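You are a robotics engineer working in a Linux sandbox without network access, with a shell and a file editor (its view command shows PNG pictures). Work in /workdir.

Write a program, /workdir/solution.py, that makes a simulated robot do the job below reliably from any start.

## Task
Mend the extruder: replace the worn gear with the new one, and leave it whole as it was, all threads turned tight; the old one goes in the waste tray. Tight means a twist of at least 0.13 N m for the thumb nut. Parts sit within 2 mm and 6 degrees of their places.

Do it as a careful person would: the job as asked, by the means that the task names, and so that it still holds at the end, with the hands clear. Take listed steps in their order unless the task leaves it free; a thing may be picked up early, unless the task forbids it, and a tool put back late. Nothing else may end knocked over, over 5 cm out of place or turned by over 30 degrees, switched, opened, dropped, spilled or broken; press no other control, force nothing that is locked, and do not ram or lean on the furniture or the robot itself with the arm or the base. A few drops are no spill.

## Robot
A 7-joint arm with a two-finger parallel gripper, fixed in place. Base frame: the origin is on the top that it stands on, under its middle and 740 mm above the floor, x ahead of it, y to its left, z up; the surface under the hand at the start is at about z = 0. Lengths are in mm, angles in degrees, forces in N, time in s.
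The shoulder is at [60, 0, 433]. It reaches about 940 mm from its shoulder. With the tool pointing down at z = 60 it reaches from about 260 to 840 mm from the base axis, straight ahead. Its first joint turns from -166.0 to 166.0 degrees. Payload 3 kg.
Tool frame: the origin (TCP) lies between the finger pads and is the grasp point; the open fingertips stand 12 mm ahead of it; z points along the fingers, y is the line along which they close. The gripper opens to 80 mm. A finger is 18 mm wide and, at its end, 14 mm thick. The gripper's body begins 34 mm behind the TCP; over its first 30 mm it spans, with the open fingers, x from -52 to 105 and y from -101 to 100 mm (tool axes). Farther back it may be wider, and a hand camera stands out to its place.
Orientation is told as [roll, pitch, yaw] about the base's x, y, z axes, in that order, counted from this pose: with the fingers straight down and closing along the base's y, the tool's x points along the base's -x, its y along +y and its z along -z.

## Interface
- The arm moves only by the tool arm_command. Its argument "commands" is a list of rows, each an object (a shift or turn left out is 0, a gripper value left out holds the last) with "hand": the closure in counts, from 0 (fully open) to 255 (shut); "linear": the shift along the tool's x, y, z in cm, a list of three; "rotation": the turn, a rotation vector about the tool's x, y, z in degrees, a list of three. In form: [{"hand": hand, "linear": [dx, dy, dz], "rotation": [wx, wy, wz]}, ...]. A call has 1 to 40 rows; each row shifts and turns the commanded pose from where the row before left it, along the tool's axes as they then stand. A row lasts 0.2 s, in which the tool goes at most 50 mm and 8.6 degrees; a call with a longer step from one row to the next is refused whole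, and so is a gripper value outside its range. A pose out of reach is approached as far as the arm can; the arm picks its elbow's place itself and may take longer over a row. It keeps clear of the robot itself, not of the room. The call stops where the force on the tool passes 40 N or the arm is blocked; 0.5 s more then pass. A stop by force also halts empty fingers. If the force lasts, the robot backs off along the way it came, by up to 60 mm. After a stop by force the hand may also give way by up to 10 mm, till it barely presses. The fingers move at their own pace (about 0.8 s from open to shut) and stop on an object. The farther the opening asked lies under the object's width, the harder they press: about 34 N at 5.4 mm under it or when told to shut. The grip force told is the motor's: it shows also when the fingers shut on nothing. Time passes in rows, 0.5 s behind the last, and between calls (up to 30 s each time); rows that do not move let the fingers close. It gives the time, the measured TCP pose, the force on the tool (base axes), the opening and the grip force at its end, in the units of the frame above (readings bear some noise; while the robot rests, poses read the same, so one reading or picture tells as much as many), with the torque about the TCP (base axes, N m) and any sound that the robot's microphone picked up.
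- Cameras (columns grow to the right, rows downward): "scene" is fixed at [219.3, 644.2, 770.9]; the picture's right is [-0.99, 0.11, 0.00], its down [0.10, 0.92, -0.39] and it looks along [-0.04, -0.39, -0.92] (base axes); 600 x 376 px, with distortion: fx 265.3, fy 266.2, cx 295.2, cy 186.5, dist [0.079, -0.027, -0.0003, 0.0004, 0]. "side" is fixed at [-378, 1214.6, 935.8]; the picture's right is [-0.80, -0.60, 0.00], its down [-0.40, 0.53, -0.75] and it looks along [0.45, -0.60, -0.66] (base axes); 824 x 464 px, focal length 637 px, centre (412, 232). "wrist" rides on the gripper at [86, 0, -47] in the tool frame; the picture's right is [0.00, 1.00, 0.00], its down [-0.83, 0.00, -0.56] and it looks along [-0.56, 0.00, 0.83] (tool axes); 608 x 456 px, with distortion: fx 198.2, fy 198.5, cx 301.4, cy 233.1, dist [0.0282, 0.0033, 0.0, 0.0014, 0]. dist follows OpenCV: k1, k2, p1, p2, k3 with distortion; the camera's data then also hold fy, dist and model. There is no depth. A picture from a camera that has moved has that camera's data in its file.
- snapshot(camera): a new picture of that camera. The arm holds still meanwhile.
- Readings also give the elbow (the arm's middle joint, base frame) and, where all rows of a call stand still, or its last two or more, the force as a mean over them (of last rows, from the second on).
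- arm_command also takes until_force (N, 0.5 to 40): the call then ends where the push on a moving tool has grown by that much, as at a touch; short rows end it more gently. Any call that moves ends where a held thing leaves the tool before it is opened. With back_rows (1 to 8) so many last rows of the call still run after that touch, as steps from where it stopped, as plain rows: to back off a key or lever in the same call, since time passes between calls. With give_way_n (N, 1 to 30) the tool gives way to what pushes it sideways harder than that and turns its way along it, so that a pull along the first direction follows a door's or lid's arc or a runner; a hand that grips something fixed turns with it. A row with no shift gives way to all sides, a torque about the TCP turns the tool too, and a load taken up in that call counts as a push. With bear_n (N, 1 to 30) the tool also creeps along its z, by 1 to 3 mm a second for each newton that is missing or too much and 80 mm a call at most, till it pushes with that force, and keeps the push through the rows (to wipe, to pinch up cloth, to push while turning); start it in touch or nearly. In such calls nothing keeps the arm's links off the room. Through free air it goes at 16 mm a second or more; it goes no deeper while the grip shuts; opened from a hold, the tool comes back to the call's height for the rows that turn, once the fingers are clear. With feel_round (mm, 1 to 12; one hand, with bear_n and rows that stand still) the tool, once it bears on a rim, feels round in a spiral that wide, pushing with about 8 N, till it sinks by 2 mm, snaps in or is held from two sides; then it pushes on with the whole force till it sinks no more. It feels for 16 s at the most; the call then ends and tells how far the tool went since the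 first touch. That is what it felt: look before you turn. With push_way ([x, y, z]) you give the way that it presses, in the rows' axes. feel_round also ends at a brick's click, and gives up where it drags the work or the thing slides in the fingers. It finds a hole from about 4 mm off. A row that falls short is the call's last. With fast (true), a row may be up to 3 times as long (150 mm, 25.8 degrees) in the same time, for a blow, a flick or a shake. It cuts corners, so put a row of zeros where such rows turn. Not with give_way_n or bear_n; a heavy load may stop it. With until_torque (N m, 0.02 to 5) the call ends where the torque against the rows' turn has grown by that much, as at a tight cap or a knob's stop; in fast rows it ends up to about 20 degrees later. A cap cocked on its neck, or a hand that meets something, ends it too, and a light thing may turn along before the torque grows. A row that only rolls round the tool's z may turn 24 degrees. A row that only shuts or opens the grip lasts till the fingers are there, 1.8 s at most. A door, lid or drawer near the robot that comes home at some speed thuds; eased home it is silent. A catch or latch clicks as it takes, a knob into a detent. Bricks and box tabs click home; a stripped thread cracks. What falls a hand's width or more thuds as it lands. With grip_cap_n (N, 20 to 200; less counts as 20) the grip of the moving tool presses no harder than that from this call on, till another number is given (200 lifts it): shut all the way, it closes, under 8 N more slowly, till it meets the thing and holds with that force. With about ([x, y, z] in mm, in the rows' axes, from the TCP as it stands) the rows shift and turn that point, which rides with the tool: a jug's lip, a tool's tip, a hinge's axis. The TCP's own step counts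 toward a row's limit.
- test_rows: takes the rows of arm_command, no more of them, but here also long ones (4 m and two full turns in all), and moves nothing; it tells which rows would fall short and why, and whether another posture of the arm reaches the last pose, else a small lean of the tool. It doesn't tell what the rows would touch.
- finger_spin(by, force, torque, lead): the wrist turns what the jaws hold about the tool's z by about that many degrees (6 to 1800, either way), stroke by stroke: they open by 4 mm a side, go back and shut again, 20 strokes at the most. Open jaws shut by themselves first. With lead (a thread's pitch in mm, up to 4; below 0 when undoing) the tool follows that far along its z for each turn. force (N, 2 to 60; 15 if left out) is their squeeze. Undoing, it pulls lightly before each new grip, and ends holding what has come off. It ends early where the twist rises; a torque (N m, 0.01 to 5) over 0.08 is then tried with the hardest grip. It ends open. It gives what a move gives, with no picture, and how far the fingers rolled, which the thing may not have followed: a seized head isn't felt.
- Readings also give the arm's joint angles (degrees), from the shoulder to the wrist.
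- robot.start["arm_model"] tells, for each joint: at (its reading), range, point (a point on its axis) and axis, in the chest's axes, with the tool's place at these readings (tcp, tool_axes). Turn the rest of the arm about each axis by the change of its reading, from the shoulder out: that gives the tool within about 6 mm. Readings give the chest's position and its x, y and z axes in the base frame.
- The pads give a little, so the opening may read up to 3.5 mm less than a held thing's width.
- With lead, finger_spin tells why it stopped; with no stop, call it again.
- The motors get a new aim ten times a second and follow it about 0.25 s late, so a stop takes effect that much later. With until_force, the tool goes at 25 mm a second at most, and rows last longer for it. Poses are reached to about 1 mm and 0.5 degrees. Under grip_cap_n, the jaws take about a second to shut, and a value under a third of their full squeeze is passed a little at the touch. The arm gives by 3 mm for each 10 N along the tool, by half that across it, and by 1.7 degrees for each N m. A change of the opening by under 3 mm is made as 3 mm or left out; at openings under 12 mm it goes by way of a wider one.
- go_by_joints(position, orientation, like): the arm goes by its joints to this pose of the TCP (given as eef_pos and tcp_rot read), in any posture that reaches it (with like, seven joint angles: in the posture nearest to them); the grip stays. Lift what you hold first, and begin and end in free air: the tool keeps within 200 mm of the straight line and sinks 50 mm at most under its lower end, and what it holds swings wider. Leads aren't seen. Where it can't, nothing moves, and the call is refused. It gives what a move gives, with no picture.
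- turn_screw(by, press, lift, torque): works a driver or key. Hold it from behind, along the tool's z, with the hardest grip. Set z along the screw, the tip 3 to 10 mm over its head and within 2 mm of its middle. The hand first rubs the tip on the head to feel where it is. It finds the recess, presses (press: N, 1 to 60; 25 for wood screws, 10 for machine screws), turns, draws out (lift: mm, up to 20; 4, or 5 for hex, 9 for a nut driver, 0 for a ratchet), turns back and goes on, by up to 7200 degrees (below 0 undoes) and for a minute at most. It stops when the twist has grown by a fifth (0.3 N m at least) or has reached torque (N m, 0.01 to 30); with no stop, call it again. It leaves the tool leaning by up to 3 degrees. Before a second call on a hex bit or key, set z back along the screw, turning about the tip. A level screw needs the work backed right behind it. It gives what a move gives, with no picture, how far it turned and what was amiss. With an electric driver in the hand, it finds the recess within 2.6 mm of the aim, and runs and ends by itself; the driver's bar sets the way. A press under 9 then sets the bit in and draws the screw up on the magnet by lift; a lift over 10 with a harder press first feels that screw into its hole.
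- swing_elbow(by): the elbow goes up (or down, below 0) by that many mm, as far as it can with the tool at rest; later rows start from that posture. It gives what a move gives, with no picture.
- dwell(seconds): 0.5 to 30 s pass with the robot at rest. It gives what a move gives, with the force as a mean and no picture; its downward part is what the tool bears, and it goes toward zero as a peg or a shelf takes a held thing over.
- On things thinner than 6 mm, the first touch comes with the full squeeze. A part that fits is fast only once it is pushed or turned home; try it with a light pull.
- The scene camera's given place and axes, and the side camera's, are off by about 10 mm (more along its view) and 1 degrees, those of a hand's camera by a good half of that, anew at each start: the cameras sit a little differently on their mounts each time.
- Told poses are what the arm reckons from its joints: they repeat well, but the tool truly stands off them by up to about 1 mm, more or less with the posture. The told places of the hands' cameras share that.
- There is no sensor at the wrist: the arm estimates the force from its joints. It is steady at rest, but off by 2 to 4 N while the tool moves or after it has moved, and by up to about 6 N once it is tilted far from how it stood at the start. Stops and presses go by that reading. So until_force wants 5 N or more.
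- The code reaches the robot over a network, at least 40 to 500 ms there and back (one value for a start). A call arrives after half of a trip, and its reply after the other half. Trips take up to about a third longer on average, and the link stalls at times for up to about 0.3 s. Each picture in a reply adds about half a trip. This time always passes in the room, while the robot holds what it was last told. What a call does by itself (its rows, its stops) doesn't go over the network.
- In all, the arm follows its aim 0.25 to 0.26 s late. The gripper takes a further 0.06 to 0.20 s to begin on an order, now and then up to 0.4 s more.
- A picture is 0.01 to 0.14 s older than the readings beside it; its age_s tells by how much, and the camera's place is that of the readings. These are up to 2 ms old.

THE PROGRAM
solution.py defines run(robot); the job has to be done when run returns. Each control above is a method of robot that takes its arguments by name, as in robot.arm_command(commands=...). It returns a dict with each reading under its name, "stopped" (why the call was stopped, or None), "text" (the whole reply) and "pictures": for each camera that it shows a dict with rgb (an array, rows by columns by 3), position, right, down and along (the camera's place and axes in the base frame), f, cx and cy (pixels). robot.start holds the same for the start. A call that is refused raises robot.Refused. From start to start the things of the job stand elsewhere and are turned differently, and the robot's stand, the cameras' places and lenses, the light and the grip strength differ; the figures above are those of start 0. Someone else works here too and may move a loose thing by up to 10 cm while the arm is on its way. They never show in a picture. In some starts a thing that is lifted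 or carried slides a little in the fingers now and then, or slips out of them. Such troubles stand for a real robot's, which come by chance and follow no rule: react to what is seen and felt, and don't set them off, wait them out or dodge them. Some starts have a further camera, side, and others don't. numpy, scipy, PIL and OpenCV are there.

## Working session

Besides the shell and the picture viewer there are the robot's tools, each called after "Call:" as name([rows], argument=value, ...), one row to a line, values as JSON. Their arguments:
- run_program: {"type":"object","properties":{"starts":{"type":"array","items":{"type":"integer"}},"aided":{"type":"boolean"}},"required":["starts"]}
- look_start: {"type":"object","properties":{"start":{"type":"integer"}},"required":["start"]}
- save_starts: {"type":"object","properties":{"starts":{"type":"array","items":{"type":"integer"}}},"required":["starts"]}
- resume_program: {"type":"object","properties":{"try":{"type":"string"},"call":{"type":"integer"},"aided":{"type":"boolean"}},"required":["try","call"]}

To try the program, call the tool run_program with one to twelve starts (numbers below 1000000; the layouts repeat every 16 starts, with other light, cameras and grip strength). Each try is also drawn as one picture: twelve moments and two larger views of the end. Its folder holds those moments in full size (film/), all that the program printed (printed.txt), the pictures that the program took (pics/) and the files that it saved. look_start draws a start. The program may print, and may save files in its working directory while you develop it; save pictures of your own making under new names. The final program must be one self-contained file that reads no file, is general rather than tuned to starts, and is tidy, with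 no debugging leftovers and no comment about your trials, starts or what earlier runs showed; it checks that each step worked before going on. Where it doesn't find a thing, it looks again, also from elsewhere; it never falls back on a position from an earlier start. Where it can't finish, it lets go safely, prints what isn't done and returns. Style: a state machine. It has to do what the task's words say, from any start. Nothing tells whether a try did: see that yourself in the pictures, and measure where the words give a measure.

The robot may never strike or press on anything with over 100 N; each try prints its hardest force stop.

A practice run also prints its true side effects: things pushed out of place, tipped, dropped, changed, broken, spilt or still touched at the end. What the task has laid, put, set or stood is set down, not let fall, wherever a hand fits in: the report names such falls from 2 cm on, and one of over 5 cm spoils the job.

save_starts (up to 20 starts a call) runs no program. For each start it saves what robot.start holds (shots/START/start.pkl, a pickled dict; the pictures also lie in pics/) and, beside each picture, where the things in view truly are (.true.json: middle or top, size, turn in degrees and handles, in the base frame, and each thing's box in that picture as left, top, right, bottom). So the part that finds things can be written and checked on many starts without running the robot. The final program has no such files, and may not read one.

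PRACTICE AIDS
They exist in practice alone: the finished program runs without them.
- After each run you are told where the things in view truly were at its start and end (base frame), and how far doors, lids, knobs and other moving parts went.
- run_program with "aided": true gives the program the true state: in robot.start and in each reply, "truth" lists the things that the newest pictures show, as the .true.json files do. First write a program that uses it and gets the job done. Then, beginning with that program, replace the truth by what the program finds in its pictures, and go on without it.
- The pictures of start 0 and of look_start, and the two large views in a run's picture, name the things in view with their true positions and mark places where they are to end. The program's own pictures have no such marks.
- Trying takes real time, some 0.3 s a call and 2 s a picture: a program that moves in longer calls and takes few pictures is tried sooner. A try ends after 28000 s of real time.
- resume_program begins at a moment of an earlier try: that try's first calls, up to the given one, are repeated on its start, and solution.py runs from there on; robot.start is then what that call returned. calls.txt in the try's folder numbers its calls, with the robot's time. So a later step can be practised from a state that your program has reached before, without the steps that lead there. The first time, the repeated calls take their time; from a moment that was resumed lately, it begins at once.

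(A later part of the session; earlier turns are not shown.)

```bash
cd /workdir; cat src/30_vision.py src/35_finding.py
```

```text
# ---------------------------------------------------------------- pictures

def balance(rgb):
    """Scales a picture so that the table and the paper come out as 1."""
    pixels = rgb[::4, ::4].reshape(-1, 3).astype(np.float32)
    grey = pixels[np.ptp(pixels, axis=1) < 0.3 * pixels.max(axis=1) + 1]
    if len(grey) < 100:
        grey = pixels
    light = grey.sum(axis=1)
    white = np.median(grey[light >= np.percentile(light, 35)], axis=0)
    return rgb.astype(np.float32) / np.maximum(white, 1)


def colour_share(rgb, name):
    """How surely, from 0 to 1, balanced pixels have the named colour."""
    if name.startswith("not "):
        return 1 - colour_share(rgb, name[4:])
    r, g, b = (rgb[..., k] + 0.03 for k in range(3))
    if name == "teal":
        return ramp(g / r, 1.15, 1.6) * ramp(b / g, 1.3, 1.15) * ramp(g, 0.1, 0.18)
    if name == "yellow":
        return ramp(b / g, 0.75, 0.45) * ramp(g / r, 0.6, 0.72) * ramp(r, 0.15, 0.3)
    if name == "brass":
        return ramp(b / r, 0.72, 0.45) * ramp(g / r, 0.35, 0.5) * ramp(r, 0.1, 0.22)
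    if name == "orange":
        return ramp(g / r, 0.76, 0.62) * ramp((g - b) / r, 0.04, 0.12) * ramp(r, 0.12, 0.25)
    if name == "red":
        return ramp(g / r, 0.6, 0.35) * ramp((g - b) / r, 0.14, 0.07) * ramp(r, 0.15, 0.3)
    if name == "beige":
        return ramp(b / r, 0.91, 0.84) * ramp(b / r, 0.48, 0.6) * ramp(g / r, 0.76, 0.85) * ramp(r, 0.12, 0.25)
    top = np.maximum(np.maximum(r, g), b)
    plain = ramp(np.minimum(np.minimum(r, g), b) / top, 0.45, 0.7)
    if name == "black":
        return ramp(top, 0.55, 0.33) * plain
    if name == "shade":
        return ramp(np.log(top), 0.1, -1.5)
    if name == "dark":
        return ramp(top, 0.75, 0.35)
    if name == "grey":
        return ramp(top, 1.0, 0.5) * plain
    if name == "pale":
        return ramp(top, 0.55, 0.75) * ramp(np.minimum(np.minimum(r, g), b) / top, 0.7, 0.85)
    raise KeyError(name)


def sample(image, uv):
    uv = np.asarray(uv, np.float32)
    flat = uv.reshape(-1, 2)
    padded = np.pad(flat, ((0, -len(flat) % 512), (0, 0))).reshape(-1, 512, 2)
    values = cv2.remap(image, padded, None, cv2.INTER_LINEAR, borderMode=cv2.BORDER_REPLICATE)
    return values.reshape((-1,) + image.shape[2:])[:len(flat)].reshape(uv.shape[:-1] + image.shape[2:])


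def told_camera(picture):
    pose = shift(*picture["position"])
    pose[:3, :3] = Rotation.from_matrix(np.column_stack([picture[k] for k in ("right", "down", "along")])).as_matrix()
    return pose


class View:
    """One picture with its camera's pose; a hand picture also knows the tool's pose and opening."""

    def __init__(self, picture, pose, tool=None, opening=80.0):
        self.rgb = balance(np.asarray(picture["rgb"])[..., :3])
        self.size = np.array(self.rgb.shape[1::-1])
        self.focal = np.array([picture["f"], picture.get("fy", picture["f"])], float)
        self.middle = np.array([picture["cx"], picture["cy"]], float) - 0.5
        self.dist = np.array(picture.get("dist", np.zeros(5)), float)
        self.pose, self.tool, self.opening = pose, tool, opening
        self.maps = {}

    def colour(self, name):
        if name not in self.maps:
            self.maps[name] = colour_share(cv2.GaussianBlur(self.rgb, (0, 0), 0.7), name).astype(np.float32)
        return self.maps[name]

    def flatten(self, points, camera=None):
        """Undistorted image coordinates (in focal lengths) and depths of points in the base frame."""
        local = apply(inverse(self.pose if camera is None else camera), points)
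        return local[..., :2] / np.maximum(local[..., 2:], 1.0), local[..., 2]

    def project(self, points, camera=None):
        flat = np.clip(self.flatten(points, camera)[0], -2.5, 2.5)
        x, y = flat[..., 0], flat[..., 1]
        k1, k2, p1, p2, k3 = self.dist
        r2 = x * x + y * y
        gain = np.maximum(1 + r2 * (k1 + r2 * (k2 + r2 * k3)), 0.8)
        bent = np.stack([x * gain + 2 * p1 * x * y + p2 * (r2 + 2 * x * x),
                         y * gain + p1 * (r2 + 2 * y * y) + 2 * p2 * x * y], axis=-1)
        return bent * self.focal + self.middle

    def on_level(self, uv, z):
        """Where the rays through these pixels meet the height z."""
        bent = (np.asarray(uv, float).reshape(-1, 1, 2) - self.middle) / self.focal
        flat = cv2.undistortPoints(bent, np.eye(3), self.dist).reshape(-1, 2)
        rays = np.column_stack([flat, np.ones(len(flat))]) @ self.pose[:3, :3].T
        eye = place(self.pose)
        return eye + rays * ((z - eye[2]) / np.minimum(rays[:, 2], -0.05))[:, None]

    def hand(self):
        return [] if self.tool is None else moved(finger_shapes(self.opening), self.tool)

    def behind(self, points, shapes, margin=0.0):
        """Which points lie within the silhouette of any of the shapes, widened by margin pixels."""
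        flat = self.flatten(points)[0]
        hidden = np.zeros(flat.shape[:-1], bool)
        for shape in shapes:
            corners, depth = self.flatten(shape.corners)
            if depth.max() < 5:
                continue
            hull = corners[convex_order(corners)]
            normals = outward_normals(hull)
            hidden |= (flat @ normals.T - (hull * normals).sum(axis=1)).max(axis=-1) < margin / self.focal[0]
        return hidden

    def shows(self, points, hiders=(), margin=2.0):
        uv = self.project(points)
        inside = ((uv > 3) & (uv < self.size - 4)).all(axis=-1) & (self.flatten(points)[1] > 15)
        return inside & ~self.behind(points, self.hand() + list(hiders), margin)

    def share(self, points, colour):
        return sample(self.colour(colour), self.project(points))

    def blobs(self, colour, smallest=6):
        """The pixels of each patch of a colour."""
        count, labels, stats, _ = cv2.connectedComponentsWithStats((self.colour(colour) > 0.5).astype(np.uint8))
        return [np.argwhere(labels == k)[:, ::-1].astype(float)
                for k in range(1, count) if stats[k, cv2.CC_STAT_AREA] >= smallest]


def convex_order(flat):
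    return cv2.convexHull(flat.astype(np.float32), returnPoints=False).ravel()


def outward_normals(hull):
    sides = np.roll(hull, -1, axis=0) - hull
    normals = np.column_stack([sides[:, 1], -sides[:, 0]])
    return normals / np.maximum(np.linalg.norm(normals, axis=1, keepdims=True), 1e-12)


# ---------------------------------------------------------------- fitting shapes to edges

def contour(view, shape, pose, spacing=3.0):
    """Evenly spaced points (own frame) along a shape's outline, and their outward normals in the picture."""
    corners = apply(pose, shape.corners)
    flat, depth = view.flatten(corners)
    eye = place(view.pose) - corners.mean(axis=0)
    averted = isinstance(shape, Rim) and (pose[:3, :3] @ shape.facing) @ eye < 0.25 * length(eye)
    if depth.min() < 15 or averted:
        return np.zeros((0, 3)), np.zeros((0, 2))
    order = convex_order(flat)
    loop = np.append(order, order[0])
    run = np.append(0, np.cumsum(np.linalg.norm(np.diff(flat[loop], axis=0), axis=1))) * view.focal[0]
    stops = np.linspace(0, run[-1], int(np.clip(run[-1] / spacing, 16, 300)), endpoint=False)
    points = np.column_stack([np.interp(stops, run, shape.corners[loop, k]) for k in range(3)])
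    uv = view.project(apply(pose, points))
    along = np.roll(uv, -1, axis=0) - np.roll(uv, 1, axis=0)
    normals = np.column_stack([along[:, 1], -along[:, 0]])
    return points, normals / np.maximum(np.linalg.norm(normals, axis=1, keepdims=True), 1e-9)


def find_edges(view, uv, normals, colour, reach):
    """For each pixel, how far along its normal the colour ends, and whether it clearly does."""
    step, side = 0.5, 4
    offsets = np.arange(-reach - side * step, reach + side * step + 0.01, step)
    track = uv[:, None] + offsets[:, None] * normals[:, None]
    share, rgb = sample(view.colour(colour), track), sample(view.rgb, track)
    fall = share[:, :-2 * side] - share[:, 2 * side:]
    slope = np.linalg.norm(rgb[:, side + 2:2 - side] - rgb[:, side - 2:-2 - side], axis=2)
    best = np.argmax(fall * slope * (1 - 0.3 * np.abs(offsets[side:-side]) / reach), axis=1)
    rows = np.arange(len(uv))
    window = rgb[rows[:, None], best[:, None] + np.arange(2 * side + 1)]
    jump = window[:, 0] - window[:, -1]
    mix = ((window - window[:, -1:]) * jump[:, None]).sum(axis=2) / np.maximum((jump ** 2).sum(axis=1), 1e-6)[:, None]
    distance = offsets[best] + step * (np.clip(mix, 0, 1).sum(axis=1) - 0.5)
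    return distance, (fall[rows, best] > 0.25) & (np.linalg.norm(jump, axis=1) > 0.12)


def match(view, shapes, pose, reach, hiders=()):
    """Pairs outline points with edges in the picture. Shapes listed first hide those after them.

    Returns the points (own frame), their normals, the edges' pixels and how many points were in sight.
    """
    hiders = list(hiders)
    found, in_sight = [(np.zeros((0, 3)), np.zeros((0, 2)), np.zeros((0, 2)))], 0
    for shape in shapes:
        if shape.colour:
            points, normals = contour(view, shape, pose)
            seen = view.shows(apply(pose, points), hiders)
            if seen.any():
                points, normals = points[seen], normals[seen]
                uv = view.project(apply(pose, points))
                distance, clear = find_edges(view, uv, normals, shape.colour, reach)
                found.append((points[clear], normals[clear], (uv + distance[:, None] * normals)[clear]))
                in_sight += len(points)
        if isinstance(shape, Outline):
            hiders.append(shape.moved(pose))
    return (*(np.vstack(column) for column in zip(*found)), in_sight)


def edge_gaps(view, matches, pose, camera=None):
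    points, normals, edges, _ = matches
    return ((view.project(apply(pose, points), camera) - edges) * normals).sum(axis=1)


def soften(gaps, scale):
    """Residuals whose squares make a Cauchy loss."""
    return np.sign(gaps) * scale * np.sqrt(np.log1p((gaps / scale) ** 2))


def fit(views, shapes, guess, slack, reaches=(8, 4, 2), hiders=()):
    """Moves a guessed pose till the shapes lie on the pictures' edges.

    slack: the expected error along and about each of the part's own axes; 0 holds that one still.
    Returns the pose and the share of the outline in sight that lies on an edge.
    """
    slack = np.array(slack, float)
    free = np.zeros(6)
    for reach in reaches:
        matches = [match(view, shapes, guess @ twist(free * slack), reach, hiders) for view in views]

        def residuals(values):
            pose = guess @ twist(values * slack)
            gaps = [edge_gaps(view, pairs, pose) for view, pairs in zip(views, matches)]
            return np.append(soften(np.concatenate(gaps), reach / 4), values)

        free = least_squares(residuals, free, max_nfev=15).x
    pose = guess @ twist(free * slack)
    return pose, agreement(views, shapes, pose, hiders)


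def agreement(views, shapes, pose, hiders=()):
    hits = total = 0
    for view in views:
        matches = match(view, shapes, pose, 2, hiders)
        hits += int((np.abs(edge_gaps(view, matches, pose)) < 1.2).sum())
        total += matches[3]
    return hits / max(total, 20)


def calibrate(views, shapes, sightings, mount):
    """Finds the hand camera's pose in the tool frame, together with the pose of a thing on the table.

    sightings: where each picture on its own shows that thing. The views are put right as well.
    """
    slack = np.array([8, 8, 30, 1, 1, 1, 30, 30, 8], float)
    guess = upright((*place(sightings[0])[:2], 0), heading(sightings[0]))

    def unpack(values):
        values = values * slack
        return mount @ twist(values[:6]), guess @ upright((*values[6:8], 0), values[8])

    def residuals(values):
        camera, pose = unpack(values)
        gaps = [edge_gaps(view, pairs, pose, view.tool @ camera) for view, pairs in zip(views, matches)]
        return np.append(soften(np.concatenate(gaps), tolerance), 3 * values)

    free = np.zeros(9)
    for reach, tolerance in ((3, 30), (6, 2), (3, 0.8), (2, 0.8)):
        matches = [match(view, shapes, pose, reach) for view, pose in zip(views, sightings)]
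        free = least_squares(residuals, free, max_nfev=15).x
        camera, pose = unpack(free)
        sightings = [pose] * len(views)
        for view in views:
            view.pose = view.tool @ camera
    return unpack(free)


# ---------------------------------------------------------------- fitting toothed wheels to patches

def silhouette(view, shapes, pose, corner, size, fine=3):
    """How much of each pixel of a window the shapes cover."""
    canvas = np.zeros((size[1] * fine, size[0] * fine), np.uint8)
    uv = view.project(apply(pose, np.vstack([shape.corners for shape in shapes])))
    grid = np.round(((uv - corner + 0.5) * fine - 0.5) * 16).astype(np.int32)
    for points in np.split(grid, np.cumsum([len(shape.corners) for shape in shapes])[:-1]):
        cv2.fillConvexPoly(canvas, cv2.convexHull(points), 255, shift=4)
    return cv2.resize(canvas, tuple(size), interpolation=cv2.INTER_AREA).astype(np.float32) / 255


def fit_patch(view, shapes, guess, slack, blurs=(3, 1.5, 0.7), hiders=()):
    """Like fit, for outlines too jagged to follow. Returns the pose and how well the patch is covered."""
    slack = np.array(slack, float)
    uv = view.project(apply(guess, np.vstack([shape.corners for shape in shapes])))
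    corner = np.maximum(uv.min(axis=0) - 16, 0).astype(int)
    size = np.minimum(uv.max(axis=0) + 16, view.size).astype(int) - corner
    if size.min() < 20:
        return guess, 0.0
    seen = view.colour(shapes[-1].colour)[corner[1]:corner[1] + size[1], corner[0]:corner[0] + size[0]]
    covered = silhouette(view, view.hand() + list(hiders), np.eye(4), corner, size)
    clear = cv2.dilate(covered, np.ones((5, 5))) < 0.1

    def misfit(values, blur):
        drawn = cv2.GaussianBlur(silhouette(view, shapes, guess @ twist(values * slack), corner, size), (0, 0), 0.9)
        return np.append(cv2.GaussianBlur((drawn - seen) * clear, (0, 0), blur), 0.3 * values)

    free = np.zeros(6)
    nudges = np.diag(np.array([0.3, 0.3, 0.3, 0.8, 0.8, 0.8]) / np.maximum(slack, 1e-9))[slack > 0]
    for blur in blurs:
        for _ in range(4):
            slopes = np.column_stack([misfit(free + nudge, blur) - misfit(free - nudge, blur) for nudge in nudges]) / 2
            free = free - np.linalg.lstsq(slopes, misfit(free, blur), rcond=None)[0] @ nudges
    pose = guess @ twist(free * slack)
    drawn = silhouette(view, shapes, pose, corner, size) * clear
    return pose, float(np.minimum(drawn, seen).sum() / max(np.maximum(drawn, seen * clear).sum(), 50))


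# ---------------------------------------------------------------- finding things in one picture

GOOD_FIT = 0.45
SURE_FIT = 0.6


def best_of(results):
    return max(results, key=lambda result: result[1], default=(np.eye(4), 0.0))


def likeness(view, marks, places):
    """For each row (x, y, yaw) of places, how well the picture shows all groups of marks there."""
    angles = np.radians(places[:, 2:])
    logs = []
    for group in marks:
        x, y, z = group.corners.T
        points = np.stack(np.broadcast_arrays(places[:, :1] + x * np.cos(angles) - y * np.sin(angles),
                                              places[:, 1:2] + x * np.sin(angles) + y * np.cos(angles), z), axis=-1)
        shares = np.where(view.shows(points), view.share(points, group.colour), 0.3)
        logs.append(np.log(0.03 + shares.mean(axis=1)))
    return np.exp(np.mean(logs, axis=0))


def search(view, marks, anchors, yaws, step):
    """Lays each anchor on each patch of its colour at each yaw, and climbs from the best of these."""
    seeds = []
    for group in anchors:
        for pixels in sorted(view.blobs(group.colour), key=len)[-20:]:
            for anchor in group.corners:
                middle = view.on_level(pixels.mean(axis=0), anchor[2])[0]
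                seeds += [[*(middle - apply(turn(z=yaw), anchor))[:2], yaw] for yaw in yaws]
    if not seeds:
        return np.eye(4), 0.0
    places = np.array(seeds)
    neighbours = np.array(list(itertools.product((0, -1, 1), repeat=3))) * [step, step, 4]
    for scale in (1, 1, 0.5, 0.5, 0.25):
        best = places[np.argsort(-likeness(view, marks, places))[:16]]
        places = np.unique((best[:, None] + neighbours * scale).reshape(-1, 3).round(2), axis=0)
    scores = likeness(view, marks, places)
    plateau = (scores > scores.max() - 0.01) & (np.abs(places - places[scores.argmax()]) < 12).all(axis=1)
    x, y, yaw = places[plateau].mean(axis=0)
    return upright((x, y, 0), yaw), float(scores.max())


def find_whole_extruder(view):
    anchors = [Marks([[16, 0, 108]], "yellow"), Marks([[0, 0, 85]], "teal")]
    return search(view, BODY_MARKS + TOP_MARKS, anchors, range(0, 360, 10), 8)


def find_leaflet(view):
    return search(view, LEAFLET_MARKS, LEAFLET_ICONS, range(0, 360, 5), 6)


def footprints(view, colour, height):
    """For each patch of a colour: the pose, length and width that it has if it lies at this height."""
    for pixels in view.blobs(colour, smallest=8):
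        points = view.on_level(pixels, height)[:, :2].astype(np.float32)
        middle, (along, across), yaw = cv2.minAreaRect(points)
        yield upright((*middle, 0), yaw if along >= across else yaw + 90), max(along, across), min(along, across)


def find_tray(view, hiders):
    return best_of(fit([view], TRAY, pose @ turn(z=yaw), (20, 20, 0, 0, 0, 10), (12, 6, 3, 2), hiders)
                   for pose, along, across in footprints(view, "red", 15) if 60 < along < 200 and across > 40
                   for yaw in (0, 90))


def fit_part(view, kind, guess, slack, hiders=()):
    """The pose of a part near a guess, and a score from 0 to 1 that is over GOOD_FIT if it is there."""
    if not kind.toothed:
        return fit([view], kind.shapes, guess, slack, hiders=hiders)
    yaws = (0, -5, 5) if slack[5] > 3 else (0,)
    pose, cover = best_of(fit_patch(view, kind.shapes, guess @ turn(z=yaw), slack, hiders=hiders) for yaw in yaws)
    return pose, float(ramp(cover, 0.6, 1.0))


def find_parts(view, kind, floor, hiders):
    """The poses and scores of all that looks like such a part standing on a floor."""
    found = []
    for colour, height, long, wide in kind.cues:
        for pose, along, across in footprints(view, colour, floor.top + height):
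            guess = shift(z=floor.top) @ pose
            sized = 0.6 * long < along < 1.2 * long + 2 * kind.size[2] and across > 0.4 * wide
            if sized and floor.bears(pose, 15) and view.shows(apply(guess, (0, 0, height)), hiders, margin=0):
                found.append(fit_part(view, kind, guess, (8, 8, 0, 0, 0, 8 if kind.period else 0), hiders))
    return [(pose, score) for pose, score in found if score >= GOOD_FIT and floor.bears(pose)]
```

```bash
cd /workdir; cat src/40_arm.py src/50_room.py src/60_job.py
```

```text
# ---------------------------------------------------------------- the arm

class Setback(Exception):
    """A step did not work out."""


WRIST_MIDDLE = -45.0     # the last joint turns 164 degrees to either side of this reading
WRIST_PLAY = 145.0
GRIPPER = np.vstack([box((-26, -13, 0, 13, 26), np.linspace(-101, 101, 21), (-34,)),
                     box((-32, 32), np.linspace(-101, 101, 21), (-55, -80, -105, -145)),
                     box((-52, -39), (-18, -6, 6, 18), (-36, -55, -75)),
                     box((68, 81, 94, 106), (-16, 0, 16), (-34, -55, -75)), [[50, 0, -70]], ring(48, -105, count=12)])


def wrist_strain(tool):
    """About how far the last joint stands from the middle of its range at a pose."""
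    return abs(wrap(azimuth(place(tool) - SHOULDER) - heading(tool) - WRIST_MIDDLE))


def hand_points(tool, opening):
    """Points on the outside of the fingers, the gripper and the wrist, with the tool at a pose."""
    inner = opening / 2
    fingers = [box((-9, 0, 9), side * np.array([inner + flare, inner + flare + 7, inner + 14 + 2 * flare]), (z,))
               for side in (-1, 1) for z, flare in ((12, 0), (2, 0), (-10, 1), (-22, 6))]
    forearm = turn(z=azimuth(SHOULDER - place(tool)))
    wrist = apply(tool, (0, 0, -215)) + apply(forearm, drum(55, -50, 20, x=88)[::3])
    return np.vstack([apply(tool, np.vstack(fingers + [GRIPPER])), wrist])


def closure(opening):
    return int(round(255 * (1 - np.clip(opening, 0, 80) / 80)))


def rest(count):
    return [{"linear": [0, 0, 0]} for _ in range(count)]


class Arm:
    """Moves the tool from its measured pose to given poses, and looks through the hand camera."""

    def __init__(self, robot):
        self.robot, self.reply = robot, robot.start
        self.mount = self.told_mount = inverse(self.tool) @ told_camera(robot.start["pictures"]["wrist"])

    @property
    def tool(self):
        pose = shift(*self.reply["eef_pos"])
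        pose[:3, :3] = Rotation.from_euler("xyz", self.reply["tcp_rot"], degrees=True).as_matrix()
        return pose @ DOWN

    @property
    def opening(self):
        return float(self.reply["grip_width"])

    def holds(self, kind):
        return abs(self.opening - kind.width) < 3.5 and self.reply["finger_force"] > 5

    def call(self, control, **arguments):
        """Returns why the call was stopped, or None."""
        self.reply = getattr(self.robot, control)(**{key: value for key, value in arguments.items() if value is not None})
        return self.reply["stopped"]

    def look(self, camera="wrist"):
        picture = self.robot.snapshot(camera=camera)["pictures"][camera]
        if camera != "wrist":
            return View(picture, told_camera(picture))
        return View(picture, self.tool @ self.mount, self.tool, self.opening)

    def path(self, start, goal, step, turn_step):
        """Poses along the straight line between two poses, turning the way that the last joint has room for."""
        joint = self.reply["joint angles"][6] + wrap(azimuth(place(goal) - SHOULDER) - azimuth(place(start) - SHOULDER))
        swing = wrap(heading(goal) - heading(start))
        swing = min((swing - 360, swing, swing + 360), key=lambda angle: abs(joint - angle - WRIST_MIDDLE))
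        lean = rotation_vector(inverse(turn(z=swing) @ start) @ goal)
        way = place(goal) - place(start)
        count = math.ceil(max(length(way) / step, (abs(swing) + length(lean)) / turn_step, 1))
        return [upright(place(start) + way * t, swing * t) @ shift(*-place(start)) @ start @ turn(*lean * t)
                for t in np.linspace(0, 1, count + 1)]

    def rows(self, goal, step, turn_step=8.0):
        poses = self.path(self.tool, goal, step, turn_step)
        steps = [inverse(before) @ after for before, after in zip(poses, poses[1:])]
        return [{"linear": (place(pose) / 10).tolist(), "rotation": rotation_vector(pose).tolist()} for pose in steps]

    def run_rows(self, rows, **options):
        for first in range(0, len(rows), 40):
            stopped = self.call("arm_command", commands=rows[first:first + 40], **options)
            if stopped:
                return stopped
        return None

    def go(self, goal, step=30.0, opening=None, **options):
        """Goes to a pose and comes to rest there. Returns why it stopped short, or None."""
        rows = self.rows(goal, step) + rest(3)
        if opening is not None:
            rows[0]["hand"] = closure(opening)
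        return self.run_rows(rows, **options)

    def set_fingers(self, opening):
        self.run_rows([{"hand": closure(opening)}] + rest(2))

    def reaches(self, goal):
        return not self.robot.test_rows(commands=self.rows(goal, 400, 60)).get("would fall short")


# ---------------------------------------------------------------- what is known of the workplace

class Where(Enum):
    SEAT = auto()       # home in the extruder
    LOOSE = auto()      # on its pin or stud, but not home
    HAND = auto()
    LYING = auto()      # put down or fallen, at a known pose
    LOST = auto()
    TRAY = auto()


class Part:
    def __init__(self, kind, seat, where):
        self.kind, self.seat, self.where = kind, seat, where
        self.pose = np.eye(4)      # in the base frame, where it was last known off the extruder
        self.grip = np.eye(4)      # in the tool frame, while it is held
        self.rise = 0.0            # over its seat, while it is mounted
        self.regrip = False        # it is held too badly to be fitted

    @property
    def mounted(self):
        return self.where in (Where.SEAT, Where.LOOSE)

    def mounted_shapes(self):
        """What it adds to the extruder's looks; only a seated smooth part has a sure outline."""
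        if self.where is Where.SEAT and not self.kind.toothed:
            return moved(self.kind.shapes[-1:], self.seat)
        lift = self.kind.entry if self.where is Where.LOOSE else 0
        return moved([Outline(np.vstack([shape.corners, shape.corners + [0, 0, lift]])) for shape in self.kind.solid()], self.seat)

    def block(self, pose):
        x, y, z = self.kind.size
        return Block((-x / 2, x / 2), (-y / 2, y / 2), (0, z), pose)


class Room:
    def __init__(self):
        self.extruder = self.leaflet = self.tray = None
        self.knob = Part(KNOB, KNOB_SEAT, Where.SEAT)
        self.nuts = [Part(NUT, seat, Where.SEAT) for seat in NUT_SEATS]
        self.cover = Part(COVER, COVER_SEAT, Where.SEAT)
        self.worn = Part(WORN_GEAR, GEAR_SEAT, Where.SEAT)
        self.new = Part(NEW_GEAR, GEAR_SEAT, Where.LOST)
        self.parts = [self.knob, *self.nuts, self.cover, self.worn, self.new]

    @property
    def held(self):
        return next((part for part in self.parts if part.where is Where.HAND), None)

    def pose_of(self, part):
        return self.extruder @ shift(z=part.rise) @ part.seat if part.mounted else part.pose

    def extruder_shapes(self, without=None):
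        """The extruder as it is now, in its own frame, from the top down."""
        def shapes_of(parts):
            return [shape for part in parts if part.mounted and part is not without for shape in part.mounted_shapes()]

        bare = [] if self.cover.mounted else STUDS + POSTS
        return shapes_of(self.parts[:4]) + bare + shapes_of(self.parts[4:]) + [PINION, HOT_END, BEAM, PLATE]

    def held_shapes(self, view):
        return moved(self.held.kind.solid(), view.tool @ self.held.grip) if self.held and view.tool is not None else []

    def hiders(self, view, over=0.0, without=None):
        """What may stand before things at a height, or is printed to look like them."""
        taller = [shape for shape in self.extruder_shapes(without)[:-1] if shape.corners[:, 2].max() > over + 1]
        return self.held_shapes(view) + moved(taller, self.extruder) + ([] if self.leaflet is None else moved(LEAFLET, self.leaflet))

    def floors(self):
        """The blocks on whose tops a part can come to lie."""
        on_extruder = moved([PLATE_BLOCK, COVER_BLOCK if self.cover.mounted else BEAM_BLOCK], self.extruder)
        return [TABLE_TOP] + on_extruder + ([] if self.tray is None else [TRAY_FLOOR.moved(self.tray)])

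    def clearance(self, points, without=None):
        """How near the points come to anything that stands on the table."""
        blocks = [ROBOT_STAND] + [part.block(self.pose_of(part)) for part in self.parts
                                  if (part.mounted or part.where is Where.LYING) and part is not without and self.extruder is not None]
        for pose, own in ((self.extruder, BODY_BLOCKS), (self.leaflet, [LEAFLET_BLOCK]), (self.tray, TRAY_WALLS)):
            blocks += [] if pose is None else moved(own, pose)
        return min(block.distance(points) for block in blocks)


# ---------------------------------------------------------------- moving about, looking and holding

TRAVEL_Z = 150.0
OVERVIEW_Z = 330.0
TOUCH = 7.0             # N, the push that counts as a touch
FINGER_ROOM = 22.0      # how much wider than a part the fingers open round it

# Places of the tool (x, y, z, yaw) in the extruder's frame.
OVERVIEW = (0, -40, OVERVIEW_Z, 90)
LOOKOUTS = [(0, -50, 200, 90), (0, -30, 200, 270), (0, -170, 220, 180), OVERVIEW, (-190, -60, 220, 180),
            (190, -90, 220, 180), (0, -200, OVERVIEW_Z, 90), (190, 20, OVERVIEW_Z, 180), (-170, 20, OVERVIEW_Z, 180)]


def turns_round(yaw):
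    """Headings all round, the nearest to a yaw first."""
    return yaw + np.array(sorted(range(-180, 180, 15), key=abs))


class Worker:
    """The skills that the steps of the job are made of."""

    def __init__(self, robot):
        self.arm, self.room = Arm(robot), Room()

    @property
    def work_yaw(self):
        """The fingers close across the cover, and the camera looks along it from the knob's end."""
        return heading(self.room.extruder) + 180

    # ---- moving

    def confirm_hold(self):
        part = self.room.held
        if part and not self.arm.holds(part.kind):
            part.where, part.pose = Where.LOST, level(self.arm.tool @ part.grip)
            raise Setback(f"the {part.kind.name} slipped out of the fingers")

    def move(self, goal, **options):
        stopped = self.arm.go(goal, **options)
        self.confirm_hold()
        if stopped:
            raise Setback(f"the arm was stopped: {stopped}")

    def feel(self, goal, step, force=TOUCH):
        """Moves gently; returns whether something was met on the way."""
        stopped = self.arm.go(goal, step=step, until_force=force)
        self.confirm_hold()
        return bool(stopped)

    def rise(self, height):
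        if place(self.arm.tool)[2] < height - 3:
            self.move(shift(z=height - place(self.arm.tool)[2]) @ self.arm.tool)

    def travel(self, goal, opening=None):
        """Up, across at a height that clears everything, and down to a pose in free air."""
        start = self.arm.tool
        if apart(start, goal) > 12 or length(rotation_vector(inverse(start) @ goal)) > 10:
            lowest = max(TRAVEL_Z, min(place(start)[2], place(goal)[2]))
            for height in np.append(np.arange(lowest, OVERVIEW_Z, 30), OVERVIEW_Z):
                ends = [shift(z=max(height - place(pose)[2], 0)) @ pose for pose in (start, goal)]
                if self.room.clearance(np.vstack([hand_points(pose, 80) for pose in self.arm.path(*ends, 25, 15)])) > 12:
                    break
            self.rise(height)
            self.move(ends[1], opening=opening)
        if length(place(self.arm.tool) - place(goal)) > 3 or opening is not None:
            self.move(goal, opening=opening, until_force=15 if place(goal)[2] < TRAVEL_Z - 5 else None)

    def descend(self, goal):
        """Comes down to a pose in two legs, the second taking out the first one's error."""
        for height in (5, 0):
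            if self.feel(shift(z=height) @ goal, step=5, force=10):
                raise Setback("the hand met something on its way down")

    def look_from(self, lookout):
        self.travel(self.room.extruder @ pointing_down(lookout[:3], lookout[3]))
        return self.arm.look()

    # ---- keeping track of things

    def track_extruder(self, view):
        """Updates the extruder's pose from a picture; returns whether it was found."""
        room = self.room
        shapes, hiders = room.extruder_shapes(), room.held_shapes(view)
        pose, score = fit([view], shapes, level(room.extruder), (4, 4, 0.5, 0, 0, 2), hiders=hiders)
        if score < SURE_FIT:
            yaws = heading(room.extruder) + np.arange(-60, 61, 10)
            guess, _ = search(view, BODY_MARKS, [Marks(box((-50, 0, 50), (0,), (70,)), "teal")], yaws, 12)
            pose, score = best_of([(pose, score), fit([view], shapes, guess, (15, 15, 0.5, 0, 0, 6), (16, 8, 4, 2), hiders)])
        note("track", pose, score)
        if score >= GOOD_FIT:
            room.extruder = pose
        return score >= GOOD_FIT

    def track_tray(self, view):
        pose, score = find_tray(view, self.room.hiders(view))
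        note("tray", pose, score)
        if score >= GOOD_FIT:
            self.room.tray = pose
        return score >= GOOD_FIT

    def track_leaflet(self, view):
        pose, score = find_leaflet(view)
        if score > 0.7:
            self.room.leaflet = pose

    def look_for(self, seen, name):
        """Looks at the workplace from one place after another till seen(view) holds."""
        for lookout in LOOKOUTS:
            view = self.look_from(lookout)
            self.track_extruder(view)
            if self.room.leaflet is None:
                self.track_leaflet(view)
            if seen(view):
                return
        raise Setback(f"the {name} was not found")

    def hover_over_extruder(self, goal, opening=None):
        """Brings the tool to a pose given in the extruder's frame, and returns the picture taken there."""
        for _ in range(4):
            expected = self.room.extruder
            self.travel(expected @ goal, opening)
            view = self.arm.look()
            if not self.track_extruder(view):
                self.look_for(self.track_extruder, "extruder")
            elif apart(expected @ goal, self.room.extruder @ goal) < 6:
                return view
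        raise Setback("the extruder does not stay in its place")

    def rise_seen(self, part, view):
        """How high over its seat a picture shows a part on its pin or stud; None if it is not there."""
        kind, seat = part.kind, self.room.extruder @ part.seat
        hiders = self.room.hiders(view, over=place(seat)[2] + kind.size[2] / 2, without=part)
        slack = (0.3, 0.3, 3, 0, 0, 6 if kind.toothed else 0)
        found = [fit_part(view, kind, shift(z=rise) @ seat, slack, hiders) for rise in np.arange(0, kind.entry + 1, 4)]
        found = [(place(pose)[2] - place(seat)[2], score) for pose, score in found]
        rise, score = best_of((rise, score - abs(rise - part.rise) / 100) for rise, score in found if -4 < rise < kind.entry + 3)
        note(f"    on axis {kind.name} {found and rise if score else None} {score:.2f}")
        return max(rise, 0.0) if score >= GOOD_FIT else None

    def spot(self, part, view):
        """Updates the pose of a part that lies about from a picture; returns whether it was found."""
        room, kind = self.room, part.kind
        twins = [room.pose_of(other) for other in room.parts
                 if other.kind is kind and other is not part and (other.mounted or other.where is Where.LYING)]
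        pose, score = best_of((pose, score / (1 + apart(pose, part.pose) / 1000)) for floor in room.floors()
                              for pose, score in find_parts(view, kind, floor, room.hiders(view, floor.top))
                              if all(apart(pose, twin) > 18 for twin in twins))
        note("spot " + kind.name, pose, score)
        if not score:
            return False
        turned = wrap(heading(pose) - heading(part.pose), min(kind.period, 180)) if kind.period else 0
        part.pose, part.where = upright(place(pose), heading(part.pose) + turned), Where.LYING
        return True

    # ---- planning the hand's poses

    def room_for_hand(self, tool, part, floor):
        """How well the hand, open round a part, keeps off other things and off the floor."""
        points = hand_points(tool, part.kind.width + FINGER_ROOM)
        gripper = apply(tool, GRIPPER)
        return min(self.room.clearance(points, without=part), 3 * (gripper[:, 2].min() - floor))

    def grasp_pose(self, part):
        """The tool's pose for taking a lying part: straight down if there is room, else leaning."""
        kind, (x, y, floor) = part.kind, place(part.pose)
        usual = heading(part.pose) + 180 if kind in (KNOB, COVER) else self.work_yaw
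        yaws = (usual, usual + 180) if kind is COVER else turns_round(usual)
        for lean, wanted in ((0, 15), (0, 7), (15, 7), (-15, 7), (26, 7), (-26, 7), (-38, 7), (0, 2), (26, 2), (-26, 2), (-42, 2)):
            tips = 12 * math.cos(math.radians(lean)) + 9 * math.sin(math.radians(abs(lean)))
            for yaw in yaws:
                tool = pointing_down((x, y, floor + kind.grip_height - 12 + tips), yaw) @ turn(y=-lean)
                if wrist_strain(tool) < WRIST_PLAY and self.room_for_hand(tool, part, floor) > wanted and self.arm.reaches(tool):
                    return tool
        raise Setback(f"there is no room for the hand at the {kind.name}")

    def parking_pose(self, part):
        """The tool's pose for setting the held part on the free table in front of the extruder."""
        room, kind = self.room, part.kind
        footprint = box(np.linspace(-0.5, 0.5, 7) * kind.size[0], np.linspace(-0.5, 0.5, 3) * kind.size[1], (5,))
        yaws = (0, 180) if kind is COVER else turns_round(0 if kind is KNOB else 180 - heading(inverse(part.grip)))
        spots = sorted(itertools.product(range(-260, 261, 20), (-195, -230, -270)), key=lambda s: abs(s[0]) - 5 * s[1])
        for margin, (x, y) in itertools.product((45, 25), spots):
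            if room.clearance(apply(level(room.extruder) @ shift(x, y), footprint)) < margin:
                continue
            for yaw in yaws:
                tool = level(room.extruder) @ upright((x, y, 0), yaw) @ inverse(part.grip)
                if wrist_strain(tool) < WRIST_PLAY and room.clearance(hand_points(tool, kind.width + FINGER_ROOM)) > 15:
                    if self.arm.reaches(tool):
                        return tool
                    break
        raise Setback(f"there is no free place for the {kind.name}")

    def tray_pose(self, part):
        """The tool's pose for setting the worn gear in the tray, leaning outward if that is far away."""
        tray = self.room.tray
        outward = azimuth(place(tray) - SHOULDER)
        inward = np.clip(apply(turn(z=outward - heading(tray)), (-30, 0, 0))[:2], (-22, -12), (22, 12))
        for lean, pull in ((0, 0), (0, 0.7), (10, 1), (16, 1), (22, 1), (30, 1)):
            foot = apply(tray, (*inward * pull, TRAY_FLOOR.top + 25 * math.sin(math.radians(lean))))
            leaning = turn(z=outward) @ turn(y=-lean) @ turn(z=-outward)
            for yaw in turns_round(self.work_yaw - heading(inverse(part.grip))):
                tool = shift(*foot) @ leaning @ turn(z=yaw) @ inverse(part.grip)
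                gripper = apply(tool, GRIPPER)
                if (wrist_strain(tool) < WRIST_PLAY and min(self.room.clearance(gripper), gripper[:, 2].min()) > 12
                        and self.room.clearance(hand_points(tool, part.kind.width + 10)) > 2):
                    if self.arm.reaches(shift(*apply(turn(z=outward), (10, 0, -5))) @ tool):
                        return tool
                    break
        raise Setback("the waste tray is out of reach")

    def seated_pose(self, part):
        """The tool's pose, in the extruder's frame, at which the held part sits in its place."""
        poses = [part.seat @ turn(z=spin) @ inverse(part.grip) for spin in np.arange(0, 360, part.kind.period or 15)]
        if part.kind is KNOB and wrist_strain(self.room.extruder @ poses[0]) < WRIST_PLAY:
            return poses[0]
        return min(poses, key=lambda pose: abs(wrap(heading(pose) - 180)))

    # ---- holding

    def close_on(self, part, pose):
        """Shuts the fingers on a part that stands at a pose, and notes how it lies between them."""
        self.arm.set_fingers(0)
        if not self.arm.holds(part.kind):
            raise Setback(f"the fingers did not close on the {part.kind.name}")
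        grip = inverse(self.arm.tool) @ pose
        part.grip, part.where = shift(y=-grip[1, 3]) @ grip, Where.HAND
        note("grip " + part.kind.name, part.grip, 1)

    def check_grip(self, view):
        """Sees whether the held part has slid or rolled between the fingers."""
        part = self.room.held
        pose, score = best_of(fit_part(view, part.kind, shift(z=-sag) @ view.tool @ part.grip, part.kind.play)
                              for sag in (0, 3, 6))
        note("held " + part.kind.name, inverse(view.tool) @ pose, score)
        if score >= GOOD_FIT:
            part.grip = inverse(view.tool) @ pose

    def set_down(self, goal):
        """Lowers the held part, which is to stand when the tool is at goal, till it touches."""
        if not self.feel(shift(z=9) @ goal, step=5):
            self.feel(shift(z=-8) @ goal, step=1)
        if abs(place(self.arm.tool)[2] - place(goal)[2]) > 7:
            raise Setback(f"the {self.room.held.kind.name} did not come to stand where it should")

    def let_go(self, part, where, room=FINGER_ROOM):
        part.pose, part.where = level(self.arm.tool @ part.grip), where
        self.arm.set_fingers(part.kind.width + room)

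    def draw_off(self, part):
        """Lifts the held part off its pin or stud, but does not force it."""
        start = self.arm.tool
        if self.feel(shift(z=max(part.kind.entry - part.rise, 0) + 6) @ start, step=3, force=25 if part.kind is KNOB else 12):
            self.feel(start, step=3)
            self.let_go(part, Where.LOOSE)
            raise Setback(f"the {part.kind.name} is stuck")
        part.rise = 0.0
        self.rise(TRAVEL_Z)
```

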